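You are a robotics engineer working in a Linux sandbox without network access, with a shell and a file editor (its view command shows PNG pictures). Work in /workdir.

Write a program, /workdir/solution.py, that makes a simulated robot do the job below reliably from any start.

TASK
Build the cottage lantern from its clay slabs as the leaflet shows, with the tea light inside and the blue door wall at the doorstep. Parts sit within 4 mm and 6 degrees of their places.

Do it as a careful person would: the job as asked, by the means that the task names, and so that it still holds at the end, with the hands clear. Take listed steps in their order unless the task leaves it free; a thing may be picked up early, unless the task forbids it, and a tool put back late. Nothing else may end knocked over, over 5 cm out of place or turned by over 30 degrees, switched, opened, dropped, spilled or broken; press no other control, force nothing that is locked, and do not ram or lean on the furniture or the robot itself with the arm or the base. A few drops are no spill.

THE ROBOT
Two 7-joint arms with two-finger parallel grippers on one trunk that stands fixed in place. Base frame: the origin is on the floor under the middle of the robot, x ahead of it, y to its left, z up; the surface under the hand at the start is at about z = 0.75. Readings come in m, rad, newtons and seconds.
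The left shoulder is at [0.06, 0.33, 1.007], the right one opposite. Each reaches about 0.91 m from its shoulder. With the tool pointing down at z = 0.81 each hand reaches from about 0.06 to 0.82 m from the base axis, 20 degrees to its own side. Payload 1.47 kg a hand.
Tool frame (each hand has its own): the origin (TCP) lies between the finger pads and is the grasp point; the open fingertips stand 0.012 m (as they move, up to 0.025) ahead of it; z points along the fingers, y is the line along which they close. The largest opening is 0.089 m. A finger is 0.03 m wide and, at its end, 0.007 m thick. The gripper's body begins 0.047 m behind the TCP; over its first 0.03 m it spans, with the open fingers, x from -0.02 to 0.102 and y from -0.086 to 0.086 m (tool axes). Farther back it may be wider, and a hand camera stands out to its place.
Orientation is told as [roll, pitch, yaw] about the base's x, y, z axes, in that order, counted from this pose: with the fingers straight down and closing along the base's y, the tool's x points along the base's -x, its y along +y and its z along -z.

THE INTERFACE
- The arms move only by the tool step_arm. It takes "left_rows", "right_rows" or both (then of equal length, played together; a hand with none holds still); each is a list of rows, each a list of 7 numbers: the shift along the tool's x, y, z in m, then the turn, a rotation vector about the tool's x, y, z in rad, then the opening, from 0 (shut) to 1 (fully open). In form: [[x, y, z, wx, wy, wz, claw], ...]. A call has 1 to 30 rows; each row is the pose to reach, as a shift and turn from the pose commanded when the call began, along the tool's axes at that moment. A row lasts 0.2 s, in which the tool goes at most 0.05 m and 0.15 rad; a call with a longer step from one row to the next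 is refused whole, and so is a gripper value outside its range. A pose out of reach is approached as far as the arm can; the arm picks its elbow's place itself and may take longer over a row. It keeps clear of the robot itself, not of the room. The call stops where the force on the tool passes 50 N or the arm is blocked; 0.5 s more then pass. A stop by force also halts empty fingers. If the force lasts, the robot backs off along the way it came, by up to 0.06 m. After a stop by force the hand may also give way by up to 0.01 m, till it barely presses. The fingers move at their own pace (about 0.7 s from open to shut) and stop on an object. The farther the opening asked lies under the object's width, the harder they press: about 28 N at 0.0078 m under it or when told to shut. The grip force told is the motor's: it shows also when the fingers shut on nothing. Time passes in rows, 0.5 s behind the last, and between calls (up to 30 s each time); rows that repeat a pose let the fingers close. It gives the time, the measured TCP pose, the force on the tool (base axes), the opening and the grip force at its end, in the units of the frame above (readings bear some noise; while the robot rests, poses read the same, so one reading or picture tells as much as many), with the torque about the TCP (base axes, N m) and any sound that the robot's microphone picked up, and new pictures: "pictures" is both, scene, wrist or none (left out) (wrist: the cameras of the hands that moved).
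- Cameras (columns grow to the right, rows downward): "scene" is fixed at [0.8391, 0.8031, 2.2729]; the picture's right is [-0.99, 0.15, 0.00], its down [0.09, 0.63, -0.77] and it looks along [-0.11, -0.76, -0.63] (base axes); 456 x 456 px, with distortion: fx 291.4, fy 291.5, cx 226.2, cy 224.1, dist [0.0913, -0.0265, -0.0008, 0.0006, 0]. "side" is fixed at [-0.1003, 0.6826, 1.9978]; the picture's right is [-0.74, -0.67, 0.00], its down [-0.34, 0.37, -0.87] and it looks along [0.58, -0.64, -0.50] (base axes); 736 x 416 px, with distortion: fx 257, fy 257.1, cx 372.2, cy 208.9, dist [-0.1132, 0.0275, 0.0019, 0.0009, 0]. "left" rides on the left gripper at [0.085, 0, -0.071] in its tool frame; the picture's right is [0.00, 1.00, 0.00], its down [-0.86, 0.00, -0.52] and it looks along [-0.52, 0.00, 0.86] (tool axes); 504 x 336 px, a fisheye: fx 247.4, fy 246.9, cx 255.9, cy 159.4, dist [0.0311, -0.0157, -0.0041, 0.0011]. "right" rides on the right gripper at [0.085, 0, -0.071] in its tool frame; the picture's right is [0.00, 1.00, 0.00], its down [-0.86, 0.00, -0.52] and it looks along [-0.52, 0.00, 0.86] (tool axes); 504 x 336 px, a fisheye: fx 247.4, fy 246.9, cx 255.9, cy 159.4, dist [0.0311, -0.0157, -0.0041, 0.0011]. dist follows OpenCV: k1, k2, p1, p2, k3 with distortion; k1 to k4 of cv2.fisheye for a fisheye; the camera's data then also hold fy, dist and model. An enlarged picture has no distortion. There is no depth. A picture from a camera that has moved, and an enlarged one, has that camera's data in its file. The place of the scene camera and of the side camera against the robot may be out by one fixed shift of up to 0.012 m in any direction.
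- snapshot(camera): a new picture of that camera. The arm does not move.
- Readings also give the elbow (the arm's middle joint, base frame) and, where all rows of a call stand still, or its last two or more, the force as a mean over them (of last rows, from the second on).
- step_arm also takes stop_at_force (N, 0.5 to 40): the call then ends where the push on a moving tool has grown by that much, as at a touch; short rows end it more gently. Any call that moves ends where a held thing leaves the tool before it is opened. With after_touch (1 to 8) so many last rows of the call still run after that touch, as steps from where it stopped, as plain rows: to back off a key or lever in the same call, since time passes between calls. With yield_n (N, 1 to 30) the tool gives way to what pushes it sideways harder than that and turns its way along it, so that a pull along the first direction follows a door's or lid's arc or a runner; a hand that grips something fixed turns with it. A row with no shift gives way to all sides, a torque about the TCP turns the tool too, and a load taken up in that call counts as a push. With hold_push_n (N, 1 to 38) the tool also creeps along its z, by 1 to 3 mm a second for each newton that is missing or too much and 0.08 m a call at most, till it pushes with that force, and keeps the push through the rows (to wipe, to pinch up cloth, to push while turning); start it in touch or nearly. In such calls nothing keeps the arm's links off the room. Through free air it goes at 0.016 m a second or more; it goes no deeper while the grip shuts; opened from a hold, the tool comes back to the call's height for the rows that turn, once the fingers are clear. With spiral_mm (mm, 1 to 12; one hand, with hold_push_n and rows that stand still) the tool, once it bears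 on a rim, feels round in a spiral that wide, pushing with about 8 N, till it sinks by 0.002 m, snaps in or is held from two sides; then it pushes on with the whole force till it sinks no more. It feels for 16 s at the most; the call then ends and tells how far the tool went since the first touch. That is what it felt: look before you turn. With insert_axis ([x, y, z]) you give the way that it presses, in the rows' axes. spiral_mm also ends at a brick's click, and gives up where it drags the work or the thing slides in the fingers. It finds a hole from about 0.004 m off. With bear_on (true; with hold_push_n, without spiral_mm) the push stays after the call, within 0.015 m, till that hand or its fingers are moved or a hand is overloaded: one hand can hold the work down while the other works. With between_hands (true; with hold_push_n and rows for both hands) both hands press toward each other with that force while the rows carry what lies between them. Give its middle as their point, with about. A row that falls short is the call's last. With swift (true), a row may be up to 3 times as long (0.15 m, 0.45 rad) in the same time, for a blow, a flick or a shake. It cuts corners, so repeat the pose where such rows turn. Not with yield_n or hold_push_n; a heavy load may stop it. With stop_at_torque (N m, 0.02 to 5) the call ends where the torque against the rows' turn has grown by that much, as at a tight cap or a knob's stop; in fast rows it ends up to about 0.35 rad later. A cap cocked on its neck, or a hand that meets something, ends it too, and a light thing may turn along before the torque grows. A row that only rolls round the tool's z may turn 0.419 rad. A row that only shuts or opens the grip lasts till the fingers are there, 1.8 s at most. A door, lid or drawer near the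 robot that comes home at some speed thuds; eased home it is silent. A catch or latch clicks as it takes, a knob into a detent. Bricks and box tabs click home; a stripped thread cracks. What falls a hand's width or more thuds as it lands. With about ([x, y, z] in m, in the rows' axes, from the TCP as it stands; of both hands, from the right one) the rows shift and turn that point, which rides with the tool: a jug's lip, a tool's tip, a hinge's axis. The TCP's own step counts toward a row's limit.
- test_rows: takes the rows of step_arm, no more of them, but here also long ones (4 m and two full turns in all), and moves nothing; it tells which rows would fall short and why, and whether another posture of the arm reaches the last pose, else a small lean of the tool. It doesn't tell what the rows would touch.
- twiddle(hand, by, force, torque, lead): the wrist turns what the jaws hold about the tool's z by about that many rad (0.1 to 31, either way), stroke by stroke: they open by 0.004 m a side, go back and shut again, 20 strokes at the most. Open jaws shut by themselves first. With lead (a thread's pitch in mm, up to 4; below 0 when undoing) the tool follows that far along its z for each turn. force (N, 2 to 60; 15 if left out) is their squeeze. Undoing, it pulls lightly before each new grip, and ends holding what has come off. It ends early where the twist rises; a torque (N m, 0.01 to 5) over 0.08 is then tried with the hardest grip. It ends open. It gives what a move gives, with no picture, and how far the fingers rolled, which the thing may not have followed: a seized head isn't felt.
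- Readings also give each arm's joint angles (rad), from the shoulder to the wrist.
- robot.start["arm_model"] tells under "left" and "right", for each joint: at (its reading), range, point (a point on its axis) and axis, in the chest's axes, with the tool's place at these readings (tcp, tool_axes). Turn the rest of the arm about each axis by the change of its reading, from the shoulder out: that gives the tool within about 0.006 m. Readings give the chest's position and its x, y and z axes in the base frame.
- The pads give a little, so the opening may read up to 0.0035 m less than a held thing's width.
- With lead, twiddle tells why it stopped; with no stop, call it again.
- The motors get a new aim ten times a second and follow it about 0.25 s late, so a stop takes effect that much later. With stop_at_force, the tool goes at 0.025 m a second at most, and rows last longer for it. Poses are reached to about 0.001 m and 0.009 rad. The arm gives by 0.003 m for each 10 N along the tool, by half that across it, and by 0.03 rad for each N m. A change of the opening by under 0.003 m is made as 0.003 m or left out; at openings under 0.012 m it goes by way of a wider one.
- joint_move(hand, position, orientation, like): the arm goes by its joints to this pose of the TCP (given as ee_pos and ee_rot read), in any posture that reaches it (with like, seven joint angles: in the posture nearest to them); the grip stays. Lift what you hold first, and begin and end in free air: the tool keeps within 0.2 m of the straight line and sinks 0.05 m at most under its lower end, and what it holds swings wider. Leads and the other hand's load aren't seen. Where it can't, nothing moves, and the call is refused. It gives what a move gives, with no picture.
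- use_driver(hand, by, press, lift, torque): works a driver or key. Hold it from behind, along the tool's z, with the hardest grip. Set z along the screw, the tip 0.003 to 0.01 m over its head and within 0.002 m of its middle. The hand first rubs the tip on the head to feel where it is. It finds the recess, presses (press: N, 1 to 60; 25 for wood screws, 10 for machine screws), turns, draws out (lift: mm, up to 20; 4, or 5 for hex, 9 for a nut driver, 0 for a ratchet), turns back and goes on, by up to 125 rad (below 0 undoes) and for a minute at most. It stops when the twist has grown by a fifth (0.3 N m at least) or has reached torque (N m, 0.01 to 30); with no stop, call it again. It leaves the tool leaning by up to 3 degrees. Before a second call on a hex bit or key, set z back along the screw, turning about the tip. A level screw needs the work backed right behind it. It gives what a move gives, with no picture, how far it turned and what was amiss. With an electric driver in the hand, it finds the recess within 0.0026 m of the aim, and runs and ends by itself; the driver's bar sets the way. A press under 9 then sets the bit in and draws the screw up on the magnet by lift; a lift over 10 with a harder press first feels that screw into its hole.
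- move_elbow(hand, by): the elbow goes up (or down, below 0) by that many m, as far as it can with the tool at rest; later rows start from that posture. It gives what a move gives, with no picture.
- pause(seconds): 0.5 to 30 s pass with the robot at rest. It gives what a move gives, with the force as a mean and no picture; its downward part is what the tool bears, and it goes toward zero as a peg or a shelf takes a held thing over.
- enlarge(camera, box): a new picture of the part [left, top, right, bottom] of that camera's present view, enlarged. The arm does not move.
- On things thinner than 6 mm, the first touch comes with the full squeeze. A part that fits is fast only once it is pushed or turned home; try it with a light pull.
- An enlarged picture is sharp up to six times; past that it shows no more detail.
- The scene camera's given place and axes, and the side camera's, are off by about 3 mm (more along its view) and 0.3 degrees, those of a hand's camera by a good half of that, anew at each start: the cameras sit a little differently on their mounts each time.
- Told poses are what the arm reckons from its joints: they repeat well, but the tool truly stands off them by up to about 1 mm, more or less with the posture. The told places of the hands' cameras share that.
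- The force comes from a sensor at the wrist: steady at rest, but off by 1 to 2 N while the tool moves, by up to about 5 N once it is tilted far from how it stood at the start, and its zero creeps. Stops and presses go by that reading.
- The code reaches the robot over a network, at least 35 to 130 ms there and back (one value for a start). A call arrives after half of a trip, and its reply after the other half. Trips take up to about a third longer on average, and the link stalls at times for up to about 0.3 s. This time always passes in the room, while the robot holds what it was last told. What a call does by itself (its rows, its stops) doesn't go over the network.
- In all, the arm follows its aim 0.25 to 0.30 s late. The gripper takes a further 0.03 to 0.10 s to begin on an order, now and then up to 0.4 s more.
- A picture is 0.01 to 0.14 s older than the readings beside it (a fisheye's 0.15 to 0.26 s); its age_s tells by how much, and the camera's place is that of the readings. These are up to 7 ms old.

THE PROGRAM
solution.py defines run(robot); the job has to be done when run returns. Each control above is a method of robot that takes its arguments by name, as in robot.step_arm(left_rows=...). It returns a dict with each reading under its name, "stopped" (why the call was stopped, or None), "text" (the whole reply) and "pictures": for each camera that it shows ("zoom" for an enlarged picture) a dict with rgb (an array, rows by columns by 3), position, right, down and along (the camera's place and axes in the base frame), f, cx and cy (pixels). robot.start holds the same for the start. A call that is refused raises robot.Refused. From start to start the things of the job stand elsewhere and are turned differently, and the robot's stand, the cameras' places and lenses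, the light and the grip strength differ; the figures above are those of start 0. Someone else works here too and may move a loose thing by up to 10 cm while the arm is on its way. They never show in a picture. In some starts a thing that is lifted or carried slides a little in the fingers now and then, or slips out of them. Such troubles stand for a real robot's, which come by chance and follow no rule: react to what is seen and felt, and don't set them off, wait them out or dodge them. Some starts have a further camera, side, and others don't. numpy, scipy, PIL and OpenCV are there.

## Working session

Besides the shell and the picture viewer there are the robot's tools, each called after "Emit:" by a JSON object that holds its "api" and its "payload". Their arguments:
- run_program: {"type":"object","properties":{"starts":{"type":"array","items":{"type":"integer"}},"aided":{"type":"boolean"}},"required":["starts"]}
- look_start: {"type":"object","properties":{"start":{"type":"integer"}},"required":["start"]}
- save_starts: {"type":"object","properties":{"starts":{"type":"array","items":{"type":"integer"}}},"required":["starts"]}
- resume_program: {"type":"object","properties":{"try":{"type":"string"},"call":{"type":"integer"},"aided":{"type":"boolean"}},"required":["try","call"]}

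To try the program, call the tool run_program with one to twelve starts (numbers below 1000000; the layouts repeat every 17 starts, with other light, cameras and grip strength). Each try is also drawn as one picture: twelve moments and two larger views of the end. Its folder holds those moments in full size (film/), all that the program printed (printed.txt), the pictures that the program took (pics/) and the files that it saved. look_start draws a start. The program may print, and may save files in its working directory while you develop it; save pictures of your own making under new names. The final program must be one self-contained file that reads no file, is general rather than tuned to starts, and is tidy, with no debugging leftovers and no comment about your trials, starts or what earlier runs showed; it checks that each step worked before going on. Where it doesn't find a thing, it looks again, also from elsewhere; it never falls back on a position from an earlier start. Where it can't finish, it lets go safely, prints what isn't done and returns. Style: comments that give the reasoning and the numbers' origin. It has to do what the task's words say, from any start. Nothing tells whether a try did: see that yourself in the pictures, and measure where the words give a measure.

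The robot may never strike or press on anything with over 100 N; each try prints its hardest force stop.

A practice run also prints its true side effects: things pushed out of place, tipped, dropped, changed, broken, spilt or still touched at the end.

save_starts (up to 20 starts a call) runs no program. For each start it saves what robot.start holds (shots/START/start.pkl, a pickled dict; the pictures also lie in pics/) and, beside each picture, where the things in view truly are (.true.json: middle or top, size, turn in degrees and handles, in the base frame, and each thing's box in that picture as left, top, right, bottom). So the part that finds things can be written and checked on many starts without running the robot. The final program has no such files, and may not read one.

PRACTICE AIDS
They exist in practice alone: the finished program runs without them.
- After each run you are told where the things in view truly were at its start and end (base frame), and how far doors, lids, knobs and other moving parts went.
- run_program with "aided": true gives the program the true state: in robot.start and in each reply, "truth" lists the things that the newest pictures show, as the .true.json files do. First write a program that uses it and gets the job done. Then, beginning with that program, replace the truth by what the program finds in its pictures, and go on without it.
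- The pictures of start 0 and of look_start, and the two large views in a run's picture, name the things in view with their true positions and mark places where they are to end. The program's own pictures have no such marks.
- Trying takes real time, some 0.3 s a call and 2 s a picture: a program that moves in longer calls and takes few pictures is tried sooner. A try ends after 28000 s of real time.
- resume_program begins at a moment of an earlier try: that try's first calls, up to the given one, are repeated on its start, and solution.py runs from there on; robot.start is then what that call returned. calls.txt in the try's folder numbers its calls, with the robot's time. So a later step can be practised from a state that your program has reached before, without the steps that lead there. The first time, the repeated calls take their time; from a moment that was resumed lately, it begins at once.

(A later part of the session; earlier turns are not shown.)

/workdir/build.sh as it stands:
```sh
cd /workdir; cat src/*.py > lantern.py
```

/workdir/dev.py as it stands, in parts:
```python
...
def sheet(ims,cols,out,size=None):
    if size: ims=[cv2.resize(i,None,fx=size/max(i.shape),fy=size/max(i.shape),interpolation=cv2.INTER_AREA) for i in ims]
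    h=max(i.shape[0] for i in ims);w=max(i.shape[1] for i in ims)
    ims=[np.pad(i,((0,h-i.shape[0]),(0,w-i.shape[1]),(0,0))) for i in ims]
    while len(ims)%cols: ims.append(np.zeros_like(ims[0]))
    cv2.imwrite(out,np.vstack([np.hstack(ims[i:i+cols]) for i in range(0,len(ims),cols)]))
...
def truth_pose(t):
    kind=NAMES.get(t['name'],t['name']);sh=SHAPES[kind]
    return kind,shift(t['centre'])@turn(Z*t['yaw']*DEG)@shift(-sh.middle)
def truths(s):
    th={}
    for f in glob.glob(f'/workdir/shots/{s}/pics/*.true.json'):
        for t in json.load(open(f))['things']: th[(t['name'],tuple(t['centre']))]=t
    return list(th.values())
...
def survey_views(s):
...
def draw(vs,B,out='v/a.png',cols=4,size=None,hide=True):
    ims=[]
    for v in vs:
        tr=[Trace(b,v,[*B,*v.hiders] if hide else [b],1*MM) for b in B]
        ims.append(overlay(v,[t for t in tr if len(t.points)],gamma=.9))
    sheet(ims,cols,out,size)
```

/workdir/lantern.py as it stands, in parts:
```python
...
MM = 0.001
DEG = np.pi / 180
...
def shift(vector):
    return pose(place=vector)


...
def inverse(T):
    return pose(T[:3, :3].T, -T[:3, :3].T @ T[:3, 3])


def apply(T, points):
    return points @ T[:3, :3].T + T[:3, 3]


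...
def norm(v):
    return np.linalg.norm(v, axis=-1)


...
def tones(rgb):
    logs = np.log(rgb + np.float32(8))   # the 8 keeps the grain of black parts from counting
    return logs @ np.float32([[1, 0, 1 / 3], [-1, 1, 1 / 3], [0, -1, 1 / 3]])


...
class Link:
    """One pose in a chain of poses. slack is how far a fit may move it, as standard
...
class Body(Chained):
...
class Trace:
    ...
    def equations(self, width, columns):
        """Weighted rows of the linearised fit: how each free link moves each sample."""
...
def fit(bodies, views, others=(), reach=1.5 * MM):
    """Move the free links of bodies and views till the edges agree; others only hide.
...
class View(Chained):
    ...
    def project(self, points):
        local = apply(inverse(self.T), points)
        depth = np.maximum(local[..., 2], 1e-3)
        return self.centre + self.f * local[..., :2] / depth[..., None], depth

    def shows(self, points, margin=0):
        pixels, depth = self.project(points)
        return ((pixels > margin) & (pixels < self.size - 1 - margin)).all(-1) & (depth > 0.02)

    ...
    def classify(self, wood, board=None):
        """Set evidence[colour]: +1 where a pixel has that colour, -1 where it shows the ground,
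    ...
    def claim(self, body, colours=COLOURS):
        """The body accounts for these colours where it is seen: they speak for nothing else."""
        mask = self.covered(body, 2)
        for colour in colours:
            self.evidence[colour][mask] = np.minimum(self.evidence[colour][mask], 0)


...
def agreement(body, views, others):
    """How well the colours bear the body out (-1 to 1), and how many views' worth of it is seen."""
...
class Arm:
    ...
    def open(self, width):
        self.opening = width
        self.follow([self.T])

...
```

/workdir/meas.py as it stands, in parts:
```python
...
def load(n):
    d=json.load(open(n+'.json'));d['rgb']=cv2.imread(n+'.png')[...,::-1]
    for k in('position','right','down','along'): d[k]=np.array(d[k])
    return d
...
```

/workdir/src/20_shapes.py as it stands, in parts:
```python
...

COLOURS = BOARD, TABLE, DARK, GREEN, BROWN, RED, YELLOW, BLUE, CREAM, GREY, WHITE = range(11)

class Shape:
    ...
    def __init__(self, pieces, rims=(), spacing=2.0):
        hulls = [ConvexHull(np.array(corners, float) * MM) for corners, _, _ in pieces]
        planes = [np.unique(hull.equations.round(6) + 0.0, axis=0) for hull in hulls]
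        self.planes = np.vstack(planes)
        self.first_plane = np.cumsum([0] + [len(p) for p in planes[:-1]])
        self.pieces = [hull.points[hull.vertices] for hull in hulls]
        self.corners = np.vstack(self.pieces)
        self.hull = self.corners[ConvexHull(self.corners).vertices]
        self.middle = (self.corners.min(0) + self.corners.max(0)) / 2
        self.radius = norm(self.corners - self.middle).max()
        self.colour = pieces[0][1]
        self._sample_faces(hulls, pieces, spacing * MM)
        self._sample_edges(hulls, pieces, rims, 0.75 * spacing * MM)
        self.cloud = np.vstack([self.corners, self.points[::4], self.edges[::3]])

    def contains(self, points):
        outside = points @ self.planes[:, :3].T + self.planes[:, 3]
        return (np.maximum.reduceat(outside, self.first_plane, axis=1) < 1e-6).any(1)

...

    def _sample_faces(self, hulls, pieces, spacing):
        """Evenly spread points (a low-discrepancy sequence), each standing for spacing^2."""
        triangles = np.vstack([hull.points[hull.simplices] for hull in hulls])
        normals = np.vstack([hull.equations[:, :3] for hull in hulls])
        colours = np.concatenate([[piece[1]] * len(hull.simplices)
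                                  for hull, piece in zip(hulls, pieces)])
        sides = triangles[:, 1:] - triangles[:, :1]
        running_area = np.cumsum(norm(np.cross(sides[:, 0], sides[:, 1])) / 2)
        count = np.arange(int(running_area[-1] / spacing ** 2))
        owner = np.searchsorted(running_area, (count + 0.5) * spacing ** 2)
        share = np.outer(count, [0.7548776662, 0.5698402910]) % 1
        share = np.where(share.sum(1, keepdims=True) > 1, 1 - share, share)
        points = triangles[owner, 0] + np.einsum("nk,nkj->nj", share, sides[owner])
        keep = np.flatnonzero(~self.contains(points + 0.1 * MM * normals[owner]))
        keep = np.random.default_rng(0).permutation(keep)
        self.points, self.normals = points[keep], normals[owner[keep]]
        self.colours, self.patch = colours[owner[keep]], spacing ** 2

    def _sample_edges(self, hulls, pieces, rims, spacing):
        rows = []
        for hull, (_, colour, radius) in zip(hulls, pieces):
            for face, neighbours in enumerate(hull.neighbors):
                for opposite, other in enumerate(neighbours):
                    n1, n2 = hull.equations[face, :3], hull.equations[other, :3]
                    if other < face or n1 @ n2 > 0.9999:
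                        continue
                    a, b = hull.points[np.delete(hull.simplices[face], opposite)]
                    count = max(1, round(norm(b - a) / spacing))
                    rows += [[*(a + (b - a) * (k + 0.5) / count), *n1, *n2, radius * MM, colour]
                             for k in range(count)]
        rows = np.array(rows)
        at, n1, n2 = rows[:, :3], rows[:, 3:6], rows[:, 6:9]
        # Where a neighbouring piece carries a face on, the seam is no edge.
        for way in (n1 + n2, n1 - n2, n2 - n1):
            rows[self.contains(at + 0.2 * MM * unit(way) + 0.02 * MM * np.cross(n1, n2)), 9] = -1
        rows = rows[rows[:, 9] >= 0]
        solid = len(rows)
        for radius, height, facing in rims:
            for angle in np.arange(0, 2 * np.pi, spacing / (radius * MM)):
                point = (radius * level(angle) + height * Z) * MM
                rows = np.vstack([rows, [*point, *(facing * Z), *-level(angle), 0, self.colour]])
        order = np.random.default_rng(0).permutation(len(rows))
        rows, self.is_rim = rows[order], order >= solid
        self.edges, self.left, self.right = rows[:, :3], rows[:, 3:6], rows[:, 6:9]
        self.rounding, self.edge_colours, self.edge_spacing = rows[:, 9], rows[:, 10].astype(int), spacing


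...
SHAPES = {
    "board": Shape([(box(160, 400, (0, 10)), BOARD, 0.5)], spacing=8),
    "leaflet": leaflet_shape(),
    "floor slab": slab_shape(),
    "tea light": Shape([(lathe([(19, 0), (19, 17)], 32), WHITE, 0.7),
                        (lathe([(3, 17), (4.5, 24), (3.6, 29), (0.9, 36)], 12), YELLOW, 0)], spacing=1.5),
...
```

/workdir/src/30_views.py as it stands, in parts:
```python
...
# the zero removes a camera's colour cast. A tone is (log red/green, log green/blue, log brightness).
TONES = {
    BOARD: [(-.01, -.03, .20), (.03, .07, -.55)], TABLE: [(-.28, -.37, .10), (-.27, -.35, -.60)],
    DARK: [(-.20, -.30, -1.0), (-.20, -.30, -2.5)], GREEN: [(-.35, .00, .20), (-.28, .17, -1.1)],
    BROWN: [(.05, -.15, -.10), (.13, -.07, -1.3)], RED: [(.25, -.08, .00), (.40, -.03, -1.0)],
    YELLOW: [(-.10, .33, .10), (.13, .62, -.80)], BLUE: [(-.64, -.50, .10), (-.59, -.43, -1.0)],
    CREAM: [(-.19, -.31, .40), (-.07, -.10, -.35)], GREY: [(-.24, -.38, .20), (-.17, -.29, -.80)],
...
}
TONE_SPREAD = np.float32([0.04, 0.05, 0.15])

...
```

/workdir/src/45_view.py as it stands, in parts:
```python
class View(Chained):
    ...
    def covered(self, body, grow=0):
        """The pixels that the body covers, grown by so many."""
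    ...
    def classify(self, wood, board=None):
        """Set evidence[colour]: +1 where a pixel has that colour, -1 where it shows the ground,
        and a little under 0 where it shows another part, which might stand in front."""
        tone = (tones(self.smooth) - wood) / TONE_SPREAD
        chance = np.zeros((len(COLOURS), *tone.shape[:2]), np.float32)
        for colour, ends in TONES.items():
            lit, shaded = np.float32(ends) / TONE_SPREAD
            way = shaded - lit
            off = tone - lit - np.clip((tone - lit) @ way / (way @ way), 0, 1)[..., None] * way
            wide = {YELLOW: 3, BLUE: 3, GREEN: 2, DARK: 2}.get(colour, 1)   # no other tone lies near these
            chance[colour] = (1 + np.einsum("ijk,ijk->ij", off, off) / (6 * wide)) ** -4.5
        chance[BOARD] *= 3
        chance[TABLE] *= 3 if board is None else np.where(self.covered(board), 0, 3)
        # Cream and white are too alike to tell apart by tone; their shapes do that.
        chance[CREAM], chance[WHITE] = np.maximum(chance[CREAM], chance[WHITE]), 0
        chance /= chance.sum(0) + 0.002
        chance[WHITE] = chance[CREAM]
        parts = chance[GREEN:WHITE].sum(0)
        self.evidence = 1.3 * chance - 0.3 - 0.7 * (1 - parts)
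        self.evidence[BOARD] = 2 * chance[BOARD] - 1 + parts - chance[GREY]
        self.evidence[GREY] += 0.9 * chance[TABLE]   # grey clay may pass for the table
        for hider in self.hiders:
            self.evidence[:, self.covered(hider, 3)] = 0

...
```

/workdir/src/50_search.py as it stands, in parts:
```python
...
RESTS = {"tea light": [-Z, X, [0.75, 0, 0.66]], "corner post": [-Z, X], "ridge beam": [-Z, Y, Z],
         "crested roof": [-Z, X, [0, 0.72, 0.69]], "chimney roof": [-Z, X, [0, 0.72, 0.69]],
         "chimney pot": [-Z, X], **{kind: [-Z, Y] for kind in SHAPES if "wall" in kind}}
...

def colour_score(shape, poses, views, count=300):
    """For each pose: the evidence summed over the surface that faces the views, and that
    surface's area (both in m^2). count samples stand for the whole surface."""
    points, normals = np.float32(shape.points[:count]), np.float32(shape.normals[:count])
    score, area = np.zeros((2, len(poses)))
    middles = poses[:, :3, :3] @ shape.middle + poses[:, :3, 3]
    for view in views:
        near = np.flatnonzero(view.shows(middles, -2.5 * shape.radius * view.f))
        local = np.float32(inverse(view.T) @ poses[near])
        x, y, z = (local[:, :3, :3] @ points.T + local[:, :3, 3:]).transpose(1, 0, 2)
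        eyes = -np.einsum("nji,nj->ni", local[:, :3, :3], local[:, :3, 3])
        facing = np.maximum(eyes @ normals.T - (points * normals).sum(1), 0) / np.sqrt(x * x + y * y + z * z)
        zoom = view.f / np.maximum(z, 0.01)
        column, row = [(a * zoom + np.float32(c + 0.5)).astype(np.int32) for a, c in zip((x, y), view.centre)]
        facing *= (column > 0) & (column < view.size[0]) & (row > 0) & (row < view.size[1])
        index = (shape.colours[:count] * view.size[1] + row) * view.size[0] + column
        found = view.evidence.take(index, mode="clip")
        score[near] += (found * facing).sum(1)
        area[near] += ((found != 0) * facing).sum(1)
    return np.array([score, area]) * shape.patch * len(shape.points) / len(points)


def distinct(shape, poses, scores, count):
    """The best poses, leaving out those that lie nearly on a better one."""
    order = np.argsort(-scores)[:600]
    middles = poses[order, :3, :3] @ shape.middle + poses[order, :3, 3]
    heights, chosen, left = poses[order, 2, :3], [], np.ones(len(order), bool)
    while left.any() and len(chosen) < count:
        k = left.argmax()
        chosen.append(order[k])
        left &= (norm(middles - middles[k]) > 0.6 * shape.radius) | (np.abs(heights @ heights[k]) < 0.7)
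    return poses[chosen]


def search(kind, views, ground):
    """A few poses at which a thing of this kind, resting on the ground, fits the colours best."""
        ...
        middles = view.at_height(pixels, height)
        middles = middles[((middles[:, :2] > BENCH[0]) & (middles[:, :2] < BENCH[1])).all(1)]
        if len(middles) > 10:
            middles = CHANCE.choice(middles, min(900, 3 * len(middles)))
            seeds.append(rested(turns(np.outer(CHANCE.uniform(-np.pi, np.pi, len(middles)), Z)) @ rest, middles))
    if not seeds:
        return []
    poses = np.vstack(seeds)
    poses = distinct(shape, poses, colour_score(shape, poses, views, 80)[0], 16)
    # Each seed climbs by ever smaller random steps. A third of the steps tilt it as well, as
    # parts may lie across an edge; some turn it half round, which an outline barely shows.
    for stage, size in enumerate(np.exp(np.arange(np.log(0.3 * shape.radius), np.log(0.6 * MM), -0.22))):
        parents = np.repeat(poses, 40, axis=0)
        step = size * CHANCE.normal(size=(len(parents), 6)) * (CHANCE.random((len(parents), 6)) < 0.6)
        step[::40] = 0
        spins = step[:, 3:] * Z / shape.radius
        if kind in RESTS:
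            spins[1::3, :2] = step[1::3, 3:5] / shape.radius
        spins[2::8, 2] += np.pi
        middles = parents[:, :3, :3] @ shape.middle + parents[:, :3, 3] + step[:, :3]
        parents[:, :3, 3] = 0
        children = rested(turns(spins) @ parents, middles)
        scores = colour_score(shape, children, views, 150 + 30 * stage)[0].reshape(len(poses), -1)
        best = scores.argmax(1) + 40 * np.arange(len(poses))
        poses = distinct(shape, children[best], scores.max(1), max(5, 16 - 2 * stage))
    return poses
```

```bash
cd /workdir && python - <<'E'
s=open('/workdir/src/50_search.py').read()
a=s.index('def colour_score');b=s.index('def distinct')
s=s[:a]+'''def colour_score(shape, poses, views, count):
    """For each pose, the evidence summed over the pixels that the shape would cover.
    count samples stand for its whole surface."""
    points, normals = np.float32(shape.points[:count]), np.float32(shape.normals[:count])
    score = np.zeros(len(poses))
    middles = poses[:, :3, :3] @ shape.middle + poses[:, :3, 3]
    for view in views:
        near = np.flatnonzero(view.shows(middles, -2.5 * shape.radius * view.f))
        local = np.float32(inverse(view.T) @ poses[near])
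        x, y, z = (local[:, :3, :3] @ points.T + local[:, :3, 3:]).transpose(1, 0, 2)
        eyes = -np.einsum("nji,nj->ni", local[:, :3, :3], local[:, :3, 3])
        z = np.maximum(z, 0.03)
        area = np.maximum(eyes @ normals.T - (points * normals).sum(1), 0) / (z * z * z)
        column, row = [(a / z * view.f + np.float32(c + 0.5)).astype(np.int32) for a, c in zip((x, y), view.centre)]
        area *= (column > 0) & (column < view.size[0]) & (row > 0) & (row < view.size[1])
        index = (shape.colours[:count] * view.size[1] + row) * view.size[0] + column
        score[near] += (view.evidence.take(index, mode="clip") * area).sum(1)
    return score


'''+s[b:]
s=s.replace("views, 80)[0]","views, 80)").replace("30 * stage)[0]","30 * stage)")
open('/workdir/src/50_search.py','w').write(s)
s=open('/workdir/src/20_shapes.py').read()
s=s.replace('''        self._sample_faces(hulls, pieces, spacing * MM)
''','''        self._sample_faces(*zip(*[(h, p) for h, p in zip(hulls, pieces) if p[2] >= 0]), spacing * MM)
''')
open('/workdir/src/20_shapes.py','w').write(s)
E
sh build.sh; cat > t10.py <<'E'
from dev import *
import time,sys
np.set_printoptions(precision=2,suppress=True,linewidth=150)
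KINDS=["floor slab","leaflet","chimney roof","crested roof","crested roof","ridge beam"]+["corner post"]*4+["door wall"]+["window wall"]*2+["gable wall"]*2+["long grey wall"]+["short grey wall"]*2+["tea light","chimney pot"]
for s in map(int,sys.argv[1:]):
    vs=survey_views(s);t00=time.time()
    sl=[(l,l.slack) for v in vs for l in v.chain]
    def free(on):
        for l,k in sl: l.slack=k if on else None
    free(0)
    for v in vs: v.classify(v.wood)
    P=search('board',vs,lambda p:0.75+0*p[...,0])
    board=Body(SHAPES['board'],Link(P[0],[10,10,1,.1,.1,2]));fit([board],vs,reach=8*MM)
    for v in vs: v.classify(v.wood,board)
    def ground(p):
        l=np.abs(apply(inverse(board.T),p));return .75+.01*((l[...,0]<.16)&(l[...,1]<.4))
    known=[];tr=[truth_pose(t)+(t,) for t in truths(s)];Q=[];E=[]
    for kind in KINDS:
        t0=time.time();sh=SHAPES[kind]
        P=search(kind,vs,ground);res=[]
        for T in P:
            b=Body(sh,Link(T,[5,5,2,3,3,5] if kind in RESTS else [10,10,1,.1,.1,5]));fit([b],vs,known,reach=(3 if kind in RESTS else 8)*MM)
            ra,se=agreement(b,vs,known);res.append((max(ra,0)*b.support*se/(se+.5),ra,se,b))
        res.sort(key=lambda r:-r[0]);b=res[0][3];known.append(b)
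        if kind in('floor slab','door wall'):
            free(1);fit([board]+[k for k in known if k.shape is not SHAPES['leaflet']],vs,reach=3*MM);free(0)
        for v in vs: v.claim(b,COLOURS if kind=='leaflet' else set(sh.colours))
        c=apply(b.T,sh.middle);d=[norm(c-t['centre']) for k,T,t in tr if k==kind];Q.append(res[0][0])
        e=min(d) if d and not(kind=='crested roof' and min(d)>.05) else 0;E.append(e*1000)
        if res[0][0]<.25 or e>.005: print(f"  {kind:16s}",(c*1000).round(),f"err {e*1000:5.1f} tilt {np.arccos(b.T[2,2])/DEG:4.0f}",' | '.join(f"{r[1]:.2f} {r[3].support:.2f} {r[2]:.1f}" for r in res[:3]))
    print(s,'board',board.T[:3,3],round(board.support,2),'med q',np.median(Q).round(2),'med err',np.median(E).round(1),round(time.time()-t00,1))
    draw([vs[k] for k in (0,2,4,6,3,7)],known+[board],cols=3)
E
python t10.py 0 1 2 3 6 8 11 16
```

```text
  leaflet          [875. -60. 883.] err   0.0 tilt    1 0.68 0.29 2.8
  corner post      [ 536. -208.  801.] err   5.9 tilt    4 0.71 0.36 3.0 | 0.68 0.38 1.6 | 0.57 0.39 1.9
  corner post      [ 719. -551.  760.] err   2.7 tilt   90 0.56 0.39 1.9 | 0.75 0.27 1.2 | -0.05 0.11 1.6
  chimney pot      [ 537. -385.  772.] err   0.0 tilt    2 0.48 0.49 3.2 | 0.23 0.39 4.0
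0 board [ 0.58 -0.08  0.75] 0.92 med q 0.38 med err 2.0 13.6
  short grey wall  [ 831. -542.  787.] err 1003.2 tilt   55 0.67 0.11 2.7 | 0.67 0.07 3.0 | 0.66 0.03 3.0
  short grey wall  [ 835. -497.  786.] err 961.6 tilt  105 0.62 0.16 3.1 | 0.62 0.16 3.0 | 0.58 0.16 2.9
1 board [0.54 0.08 0.75] 0.85 med q 0.38 med err 1.0 14.0
  corner post      [ 415. -313.  804.] err   8.6 tilt    1 0.80 0.46 2.1 | 0.74 0.46 1.9
  short grey wall  [551. 254. 779.] err   1.2 tilt    2 0.42 0.57 2.2 | 0.63 0.27 1.5 | 0.63 0.27 1.5
2 board [ 0.59 -0.07  0.75] 0.91 med q 0.41 med err 1.1 13.5
  leaflet          [925. -73. 888.] err   0.0 tilt    1 0.67 0.24 2.5
  long grey wall   [562. 312. 773.] err 221.2 tilt   44 0.85 0.47 4.6 | 0.83 0.47 5.3 | 0.89 0.30 4.3
  short grey wall  [677. 314. 776.] err 120.7 tilt   63 0.89 0.27 4.5 | 0.91 0.25 4.5
  short grey wall  [757. 318. 774.] err 186.0 tilt  107 0.89 0.08 2.8 | 0.69 0.09 3.2 | 0.79 0.07 2.4
  tea light        [ 457. -198.  757.] err  16.2 tilt  140 0.60 0.60 5.2 | 0.54 0.23 4.3 | -0.13 0.15 1.8
3 board [ 0.64 -0.05  0.75] 0.66 med q 0.37 med err 1.8 12.4
  leaflet          [876. -20. 883.] err   0.0 tilt    0 0.59 0.44 2.7
  crested roof     [ 509. -393.  793.] err   0.0 tilt    5 0.52 0.46 4.5 | 0.77 0.27 2.4 | 0.46 0.14 2.9
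  corner post      [ 627. -498.  771.] err  11.4 tilt   65 0.78 0.50 3.2 | 0.14 0.09 2.7 | -0.02 0.17 0.6
  gable wall       [685. 300. 796.] err   5.3 tilt    2 0.78 0.62 1.7 | 0.81 0.55 1.0 | 0.11 0.26 1.8
  gable wall       [614. 304. 796.] err   9.1 tilt   10 0.77 0.55 1.2 | 0.32 0.11 1.3 | 0.09 0.37 1.2
  long grey wall   [662. 401. 797.] err 302.3 tilt  112 0.92 0.05 2.9 | 0.91 0.04 3.2
  short grey wall  [609. 385. 786.] err 111.2 tilt   39 0.88 0.15 2.8 | 0.91 0.07 3.1 | 0.93 0.06 3.0
  short grey wall  [540. 397. 774.] err 103.7 tilt  102 0.87 0.10 3.0 | 0.86 0.07 3.0 | 0.87 0.07 2.7
  chimney pot      [ 765. -265.  760.] err   0.0 tilt    1 0.12 0.45 2.8 | 0.01 0.35 2.7
6 board [0.59 0.06 0.75] 0.69 med q 0.33 med err 3.1 14.2
  crested roof     [ 787. -426.  788.] err   0.0 tilt    4 0.54 0.45 2.3 | 0.42 0.11 1.5 | 0.23 0.11 1.6
  long grey wall   [529. 174. 779.] err   1.1 tilt    2 0.40 0.63 2.1 | 0.61 0.39 2.0 | 0.61 0.17 1.8
  short grey wall  [529. 306. 778.] err   1.7 tilt    3 0.52 0.57 1.8 | 0.64 0.29 2.0 | 0.49 0.09 1.8
  short grey wall  [599. 305. 777.] err   2.6 tilt    8 0.37 0.66 1.3 | 0.62 0.31 1.9 | 0.60 0.26 2.2
  chimney pot      [ 459. -179.  762.] err   0.0 tilt    1 0.40 0.49 3.8 | 0.19 0.27 4.5
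8 board [ 0.64 -0.02  0.75] 0.83 med q 0.36 med err 1.3 13.5
  corner post      [ 668. -534.  759.] err   4.0 tilt   92 0.79 0.36 2.4 | 0.64 0.22 3.0
  gable wall       [565. 270. 802.] err   8.2 tilt    4 0.75 0.44 1.5 | 0.16 0.16 2.7 | 0.45 0.05 1.3
11 board [ 0.53 -0.05  0.75] 0.89 med q 0.39 med err 1.9 14.3
  leaflet          [759. -37. 897.] err   0.0 tilt    0 0.58 0.19 3.0
  window wall      [679. 130. 773.] err 122.6 tilt    3 0.71 0.32 3.1 | 0.56 0.41 2.3 | 0.43 0.16 3.3
  short grey wall  [605. 420. 767.] err 189.5 tilt   77 0.83 0.32 2.8 | 0.81 0.29 2.7
  tea light        [688.  29. 769.] err 394.0 tilt   80 0.44 0.36 2.9 | 0.39 0.20 2.3 | 0.46 0.14 3.4
16 board [0.48 0.04 0.75] 0.67 med q 0.37 med err 1.6 13.1
```

```bash
cd /workdir && cat > t9.py <<'E'
from dev import *
np.set_printoptions(precision=0,suppress=True,linewidth=150)
vs=survey_views(6)
for v in vs: v.classify(v.wood)
ys=np.arange(-.1,.1,.02);P=np.array([shift([.586,y,.75]) for y in ys])
for v in vs: print(colour_score(SHAPES['board'],P,[v],800))
print(colour_score(SHAPES['board'],P,vs,800))
P=search('board',vs,lambda p:0.75+0*p[...,0]);print(P[:,:3,3]*1000,colour_score(SHAPES['board'],P,vs,800))
sheet([np.repeat((v.evidence[BOARD][...,None]*127+128).clip(0,255).astype('u1'),3,2) for v in vs],4,'v/a.png',300)
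E
python t9.py
```

```text
[163. 150. 226. 325. 343. 309. 283. 321. 324. 283.]
[249. 260. 429. 598. 594. 497. 493. 519. 534. 496.]
[577. 618. 703. 780. 774. 703. 712. 719. 677. 640.]
[ 772.  804. 1076. 1345. 1275. 1188. 1272. 1337. 1247. 1126.]
[ 920. 1022. 1102. 1136. 1192. 1148. 1224. 1168. 1157. 1137.]
[1445. 1524. 1684. 1691. 1727. 1725. 1884. 1812. 1797. 1852.]
[549. 608. 604. 623. 684. 677. 663. 620. 657. 573.]
[1010. 1141. 1236. 1280. 1341. 1321. 1252. 1140. 1182. 1111.]
[5685. 6129. 7061. 7776. 7930. 7568. 7783. 7636. 7575. 7218.]
[[593.  74. 750.]] [7820.]
```

View /workdir/v/a.png

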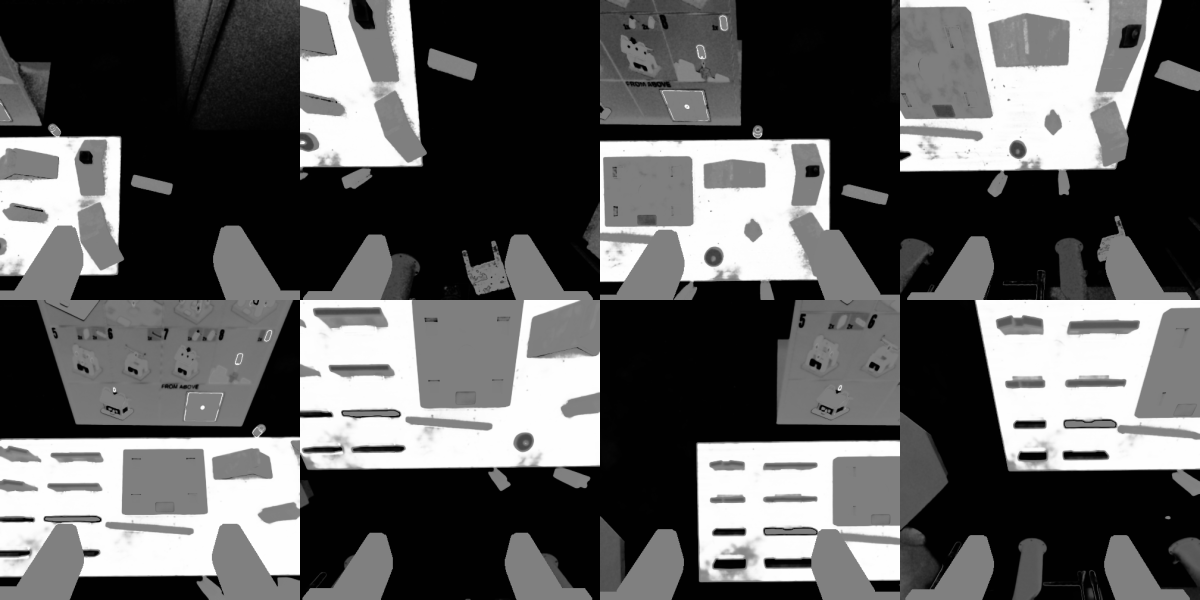

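```bash
cd /workdir && python - <<'E'
s=open('/workdir/src/20_shapes.py').read()
a=s.index('    def _sample_faces');b=s.index('    def _sample_edges')
s=s[:a]+'''    def _sample_faces(self, hulls, pieces, spacing):
        """Points from a low-discrepancy sequence: the first so many are evenly spread, too."""
        triangles = np.vstack([hull.points[hull.simplices] for hull in hulls])
        normals = np.vstack([hull.equations[:, :3] for hull in hulls])
        colours = np.concatenate([[piece[1]] * len(hull.simplices)
                                  for hull, piece in zip(hulls, pieces)])
        a, b, c = triangles.transpose(1, 0, 2)
        areas = norm(np.cross(b - a, c - a)) / 2
        count = np.arange(1, areas.sum() / spacing ** 2)
        along, across = np.outer([0.7548776662, 0.5698402910], count) % 1
        owner = np.searchsorted(np.cumsum(areas), along * areas.sum())
        out = np.sqrt((np.cumsum(areas)[owner] - along * areas.sum()) / areas[owner])
        points = a[owner] + out[:, None] * ((b - a)[owner] + across[:, None] * (c - b)[owner])
        keep = ~self.contains(points + 0.1 * MM * normals[owner])
        self.points, self.normals, self.colours = points[keep], normals[owner[keep]], colours[owner[keep]]

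'''+s[b:]
s=s.replace("self.points[::4], self.edges[::3]","self.points[:len(self.points) // 4], self.edges[::3]")
open('/workdir/src/20_shapes.py','w').write(s)
E
sh build.sh; cat > t9.py <<'E'
from dev import *
np.set_printoptions(precision=2,suppress=True,linewidth=150)
ims=[]
for s,c in ((6,(.765,-.265,.76)),(8,(.459,-.179,.77)),(1,(.348,-.275,.76)),(0,(.537,-.385,.772))):
  for v in survey_views(s):
    c=np.array(c)
    if v.shows(c,10):
        u=v.project(c)[0].round().astype(int);P=v.smooth[u[1]-3:u[1]+4,u[0]-3:u[0]+4]
        t=(tones(P)-v.wood).reshape(-1,3);print(s,v.side,np.percentile(t,[15,50,85],axis=0).T.ravel(),np.median(P,(0,1)).round())
        ims.append(cv2.resize(cv2.getRectSubPix(v.smooth[...,::-1].astype('u1'),(40,40),tuple(map(float,u))),None,fx=3,fy=3))
sheet(ims,8,'v/a.png')
E
python t9.py
```

```text
6 right [ 0.1   0.13  0.15  0.53  0.57  0.59 -1.01 -0.83 -0.7 ] [137.  93.  33.]
6 right [-0.2  -0.15  0.06 -0.12 -0.02  0.36 -0.72 -0.12  0.18] [187. 174. 121.]
6 left [-0.13  0.05  0.12  0.01  0.44  0.59 -0.74 -0.46  0.09] [167. 128.  50.]
8 right [-0.15 -0.01  0.13  0.08  0.4   0.87 -1.16 -0.67 -0.02] [127.  92.  37.]
8 right [-0.16  0.01  0.13  0.22  0.54  0.77 -1.06 -0.65 -0.07] [142.  97.  32.]
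8 right [-0.21 -0.09  0.08  0.11  0.32  0.71 -0.88 -0.34  0.13] [167. 132.  58.]
8 left [-0.18 -0.17 -0.16 -0.3  -0.29 -0.29 -0.99 -0.98 -0.97] [68. 65. 62.]
8 left [-0.18 -0.08  0.08  0.11  0.34  0.65 -0.99 -0.47  0.08] [156. 137.  68.]
1 right [-0.2  -0.17 -0.1   0.02  0.12  0.3   0.04  0.17  0.23] [242. 246. 159.]
1 right [-0.15 -0.14 -0.09  0.08  0.14  0.26  0.02  0.19  0.22] [251. 248. 159.]
1 left [-0.18 -0.16 -0.1   0.13  0.18  0.34  0.07  0.18  0.2 ] [224. 215. 125.]
0 right [-0.18 -0.01  0.19  0.1   0.46  0.87 -1.46 -0.9  -0.09] [103.  78.  27.]
0 right [-0.18 -0.03  0.2   0.05  0.4   0.88 -1.51 -0.83  0.15] [104.  81.  36.]
0 right [-0.2  -0.15  0.02  0.15  0.23  0.52 -0.72  0.11  0.22] [233. 216. 113.]
0 right [-0.17 -0.13  0.03  0.1   0.17  0.46 -0.71  0.05  0.2 ] [226. 203. 110.]
```

View /workdir/v/a.png

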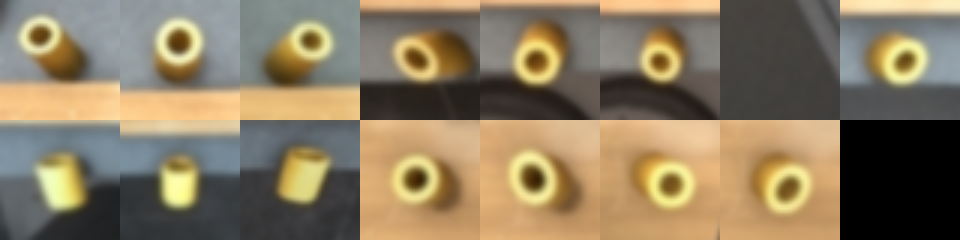

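```bash
cd /workdir && python - <<'E'
s=open('/workdir/src/30_views.py').read()
a=s.index('TONES = {');b=s.index('TONE_SPREAD =')
s=s[:a]+'''TONES = [
    (BOARD, (-.01, -.03, .20), (.03, .07, -.55)), (BOARD, (0, 0, 0), (-.08, -.13, .20)),   # wood, dusty wood
    (TABLE, (-.28, -.37, .10), (-.27, -.35, -.60)), (TABLE, (-.28, -.37, -.20), (-.23, -.32, -.05)),
    (DARK, (-.20, -.30, -1.0), (-.20, -.30, -2.5)), (GREEN, (-.35, .00, .20), (-.28, .17, -1.1)),
    (BROWN, (.05, -.15, -.10), (.13, -.07, -1.3)), (RED, (.25, -.08, .00), (.40, -.03, -1.0)),
    (YELLOW, (-.18, .14, .25), (.18, .80, -1.3)), (BLUE, (-.64, -.50, .10), (-.59, -.43, -1.0)),
    (CREAM, (-.19, -.31, .40), (-.07, -.10, -.35)), (CREAM, (-.22, -.35, .45), (-.09, -.17, -.30)),
    (GREY, (-.24, -.38, .20), (-.17, -.29, -.80)),
]
'''+s[b:]
open('/workdir/src/30_views.py','w').write(s)
s=open('/workdir/src/45_view.py').read()
a=s.index('        for colour, ends in TONES');b=s.index('        self.evidence = 1.3')
s=s[:a]+'''        for colour, *ends in TONES:
            lit, shaded = np.float32(ends) / TONE_SPREAD
            way = shaded - lit
            off = tone - lit - np.clip((tone - lit) @ way / (way @ way), 0, 1)[..., None] * way
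            wide = {YELLOW: 3, BLUE: 3, GREEN: 2, DARK: 2}.get(colour, 1)   # no other tone lies near these
            chance[colour] = np.maximum(chance[colour], (1 + np.einsum("ijk,ijk->ij", off, off) / (6 * wide)) ** -4.5)
        chance[BOARD] *= 3
        chance[TABLE] *= 6 if board is None else np.where(self.covered(board), 0, 6)
        chance /= chance.sum(0) + 0.002
        parts = chance[GREEN:].sum(0)
'''+s[b:]
open('/workdir/src/45_view.py','w').write(s)
s=open('/workdir/src/20_shapes.py').read()
s=s.replace("CREAM, GREY, WHITE = range(11)","CREAM, GREY = range(10)").replace("WHITE","CREAM")
open('/workdir/src/20_shapes.py','w').write(s)
s=open('/workdir/dev.py').read()
s=s.replace("GREEN:WHITE","GREEN:")
open('/workdir/dev.py','w').write(s)
E
sh build.sh; python t10.py 0 1 2 3 6 8 11 16
```

```text
  leaflet          [879. -61. 882.] err   0.0 tilt    0 0.35 0.19 2.5
  corner post      [ 719. -551.  759.] err   3.2 tilt   92 0.64 0.39 2.1 | 0.78 0.31 2.8 | 0.68 0.37 1.4
  corner post      [ 537. -460.  809.] err   8.0 tilt    1 0.66 0.38 1.4 | 0.10 0.21 3.2
  window wall      [681. 122. 778.] err   5.5 tilt    9 0.51 0.48 2.0 | 0.33 0.35 1.5 | 0.26 0.35 1.7
  gable wall       [678. 250. 796.] err   2.5 tilt    1 0.31 0.56 2.0 | 0.31 0.26 1.1 | 0.16 0.22 1.8
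0 board [ 0.58 -0.07  0.75] 0.94 med q 0.33 med err 1.9 13.9
  leaflet          [772.  82. 893.] err   0.0 tilt    0 0.26 0.13 2.7
  ridge beam       [358. 252. 759.] err  11.3 tilt   68 0.69 0.43 2.5 | 0.71 0.37 2.2 | 0.23 0.13 4.5
  gable wall       [570. 408. 794.] err   2.8 tilt    3 0.69 0.50 0.6 | 0.52 0.58 0.5 | 0.15 0.30 1.9
  gable wall       [642. 421. 797.] err  16.5 tilt    3 0.53 0.59 0.5 | 0.19 0.47 1.3 | 0.32 0.58 0.1
  short grey wall  [ 822. -511.  775.] err 971.5 tilt  125 0.38 0.24 3.1 | 0.39 0.23 3.0 | 0.29 0.03 3.1
1 board [0.54 0.08 0.75] 0.84 med q 0.34 med err 1.3 14.8
  leaflet          [844. -71. 887.] err   0.0 tilt    0 0.33 0.68 2.6 | 0.28 0.15 0.3
  crested roof     [ 734. -455.  797.] err   0.0 tilt   13 0.23 0.11 2.7 | 0.26 0.08 2.1 | 0.20 0.09 1.6
  window wall      [690. 124. 779.] err   1.0 tilt    1 0.54 0.47 3.0 | 0.41 0.43 1.5 | 0.40 0.39 0.2
  gable wall       [620. 259. 798.] err   5.2 tilt   17 0.63 0.49 1.4 | 0.32 0.58 1.9 | 0.56 0.57 0.2
  gable wall       [690. 254. 795.] err   1.0 tilt    0 0.28 0.61 2.1 | 0.43 0.40 0.2 | 0.39 0.32 0.1
  short grey wall  [551. 254. 779.] err   1.4 tilt    3 0.40 0.57 1.9 | 0.25 0.38 1.5 | 0.24 0.37 1.5
2 board [ 0.59 -0.07  0.75] 0.92 med q 0.33 med err 1.1 13.2
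  corner post      [ 688. -416.  804.] err   2.5 tilt    1 0.79 0.23 2.1 | 0.20 0.13 2.7
  window wall      [736.  93. 781.] err   1.9 tilt    1 0.39 0.50 1.9 | 0.24 0.22 2.6 | 0.10 0.42 2.2
  gable wall       [967. 118. 768.] err 254.5 tilt   71 0.23 0.31 0.8 | 0.21 0.44 0.1 | 0.06 0.31 1.6
  short grey wall  [526. 223. 778.] err   1.6 tilt    1 0.45 0.64 1.9 | 0.41 0.60 1.9 | 0.42 0.33 1.6
  short grey wall  [597. 226. 775.] err   4.1 tilt    4 0.47 0.58 1.8 | 0.47 0.33 1.6 | 0.43 0.34 1.6
  tea light        [ 460. -200.  773.] err   1.6 tilt   18 0.35 0.68 5.2 | 0.33 0.48 5.0
3 board [ 0.64 -0.1   0.75] 0.94 med q 0.35 med err 1.7 13.2
  leaflet          [870. -19. 888.] err   0.0 tilt    0 0.33 0.77 2.4
  window wall      [687. 170. 778.] err   4.7 tilt    1 0.50 0.47 2.8 | 0.37 0.43 1.2 | 0.11 0.27 1.1
  gable wall       [614. 298. 796.] err   3.3 tilt    1 0.58 0.62 1.0 | 0.27 0.56 1.6 | 0.04 0.39 1.1
  gable wall       [689. 305. 794.] err  10.9 tilt   15 0.30 0.35 1.0 | 0.01 0.26 1.7 | -0.03 0.30 1.0
  short grey wall  [546. 297. 781.] err   3.4 tilt    5 0.42 0.59 1.7 | 0.42 0.31 1.6 | 0.42 0.28 2.1
  chimney pot      [ 765. -265.  761.] err   0.0 tilt    1 0.28 0.52 2.8 | 0.17 0.27 2.8
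6 board [ 0.59 -0.03  0.75] 0.9 med q 0.29 med err 2.5 15.0
  leaflet          [924. -36. 893.] err   0.0 tilt    0 0.29 0.28 2.2
  crested roof     [ 787. -426.  788.] err   0.0 tilt    4 0.56 0.46 2.2 | 0.35 0.10 1.7 | 0.29 0.11 1.6
  corner post      [ 597. -178.  806.] err   1.3 tilt    1 0.71 0.40 1.9
  window wall      [739. 175. 781.] err   2.2 tilt    1 0.39 0.53 1.7 | 0.22 0.50 2.0 | 0.25 0.24 1.6
  gable wall       [739. 305. 797.] err   2.2 tilt    1 0.16 0.55 1.4 | 0.16 0.31 1.7 | 0.12 0.33 1.4
  long grey wall   [529. 174. 780.] err   1.2 tilt    2 0.35 0.63 2.0 | 0.42 0.36 1.5 | 0.41 0.35 1.6
  short grey wall  [529. 306. 778.] err   1.7 tilt    3 0.51 0.57 1.7 | 0.35 0.66 1.3 | 0.41 0.26 2.0
  short grey wall  [598. 305. 777.] err   2.5 tilt    7 0.36 0.65 1.3 | 0.39 0.34 1.9 | 0.41 0.26 2.0
  tea light        [ 483. -314.  778.] err   1.1 tilt    1 0.43 0.63 4.9 | 0.44 0.43 4.6
8 board [ 0.64 -0.02  0.75] 0.85 med q 0.29 med err 1.4 11.5
  leaflet          [813. -61. 894.] err   0.0 tilt    1 0.35 0.30 2.7
  gable wall       [562. 271. 798.] err   3.8 tilt    3 0.58 0.36 1.5 | 0.34 0.58 1.3 | 0.49 0.19 0.5
  gable wall       [634. 273. 795.] err   2.9 tilt    3 0.29 0.53 1.2 | 0.50 0.56 0.3 | 0.46 0.36 0.2
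11 board [ 0.53 -0.05  0.75] 0.91 med q 0.34 med err 2.0 11.3
  leaflet          [755. -28. 887.] err   0.0 tilt    0 0.36 0.76 3.2
  ridge beam       [387.   9. 778.] err  10.9 tilt  175 0.65 0.41 3.1 | 0.67 0.39 3.6 | 0.01 0.11 3.8
  gable wall       [579. 330. 798.] err   2.9 tilt    1 0.51 0.57 0.7 | 0.13 0.15 0.3 | 0.00 0.26 0.8
  tea light        [310. -84. 774.] err   1.0 tilt   19 0.27 0.61 3.6 | 0.20 0.37 3.1 | 0.28 0.23 2.8
16 board [0.48 0.   0.75] 0.84 med q 0.35 med err 1.4 10.9
```

```bash
cd /workdir && cat > t9.py <<'E'
from dev import *
np.set_printoptions(precision=2,suppress=True,linewidth=150)
D=np.load('col.npy');D=D[D[:,4]>.35]
for s in np.unique(D[:,0]):
    for i in range(8):
        m=(D[:,0]==s)&(D[:,2]==i);b=m&(D[:,3]==0)&(D[:,5]>.9)
        D[m,6:]-=np.median(D[b,6:],0)
im=np.zeros((500,1500,3),'u1')
C={0:(0,140,255),1:(255,80,0),8:(0,255,255),9:(255,0,255),10:(255,255,255)}
rng=np.random.default_rng(0)
for c,col in C.items():
    P=D[D[:,3]==c][:,6:];P=P[rng.permutation(len(P))[:2500]]
    for k,(a,b,sa,sb) in enumerate(((0,2,600,250),(1,2,600,250),(0,1,600,600))):
        x=(P[:,a]*sa+350).astype(int);y=((.6 if b==2 else .2)*sb-P[:,b]*sb).astype(int);ok=(x>0)&(x<500)&(y>0)&(y<500)
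        im[y[ok],x[ok]+500*k]=col
for k in range(3):
    for t in np.arange(-.5,.2,.1): cv2.putText(im,f'{t:.1f}',(int(t*600+340+500*k),495),0,.35,(0,255,0))
for t in np.arange(-1.2,.6,.2): cv2.putText(im,f'{t:.1f}',(0,int(150-250*t)+3),0,.35,(0,255,0))
cv2.imwrite('v/a.png',cv2.dilate(im,np.ones((2,2))))
E
python t9.py
```

```text
(no output)
```

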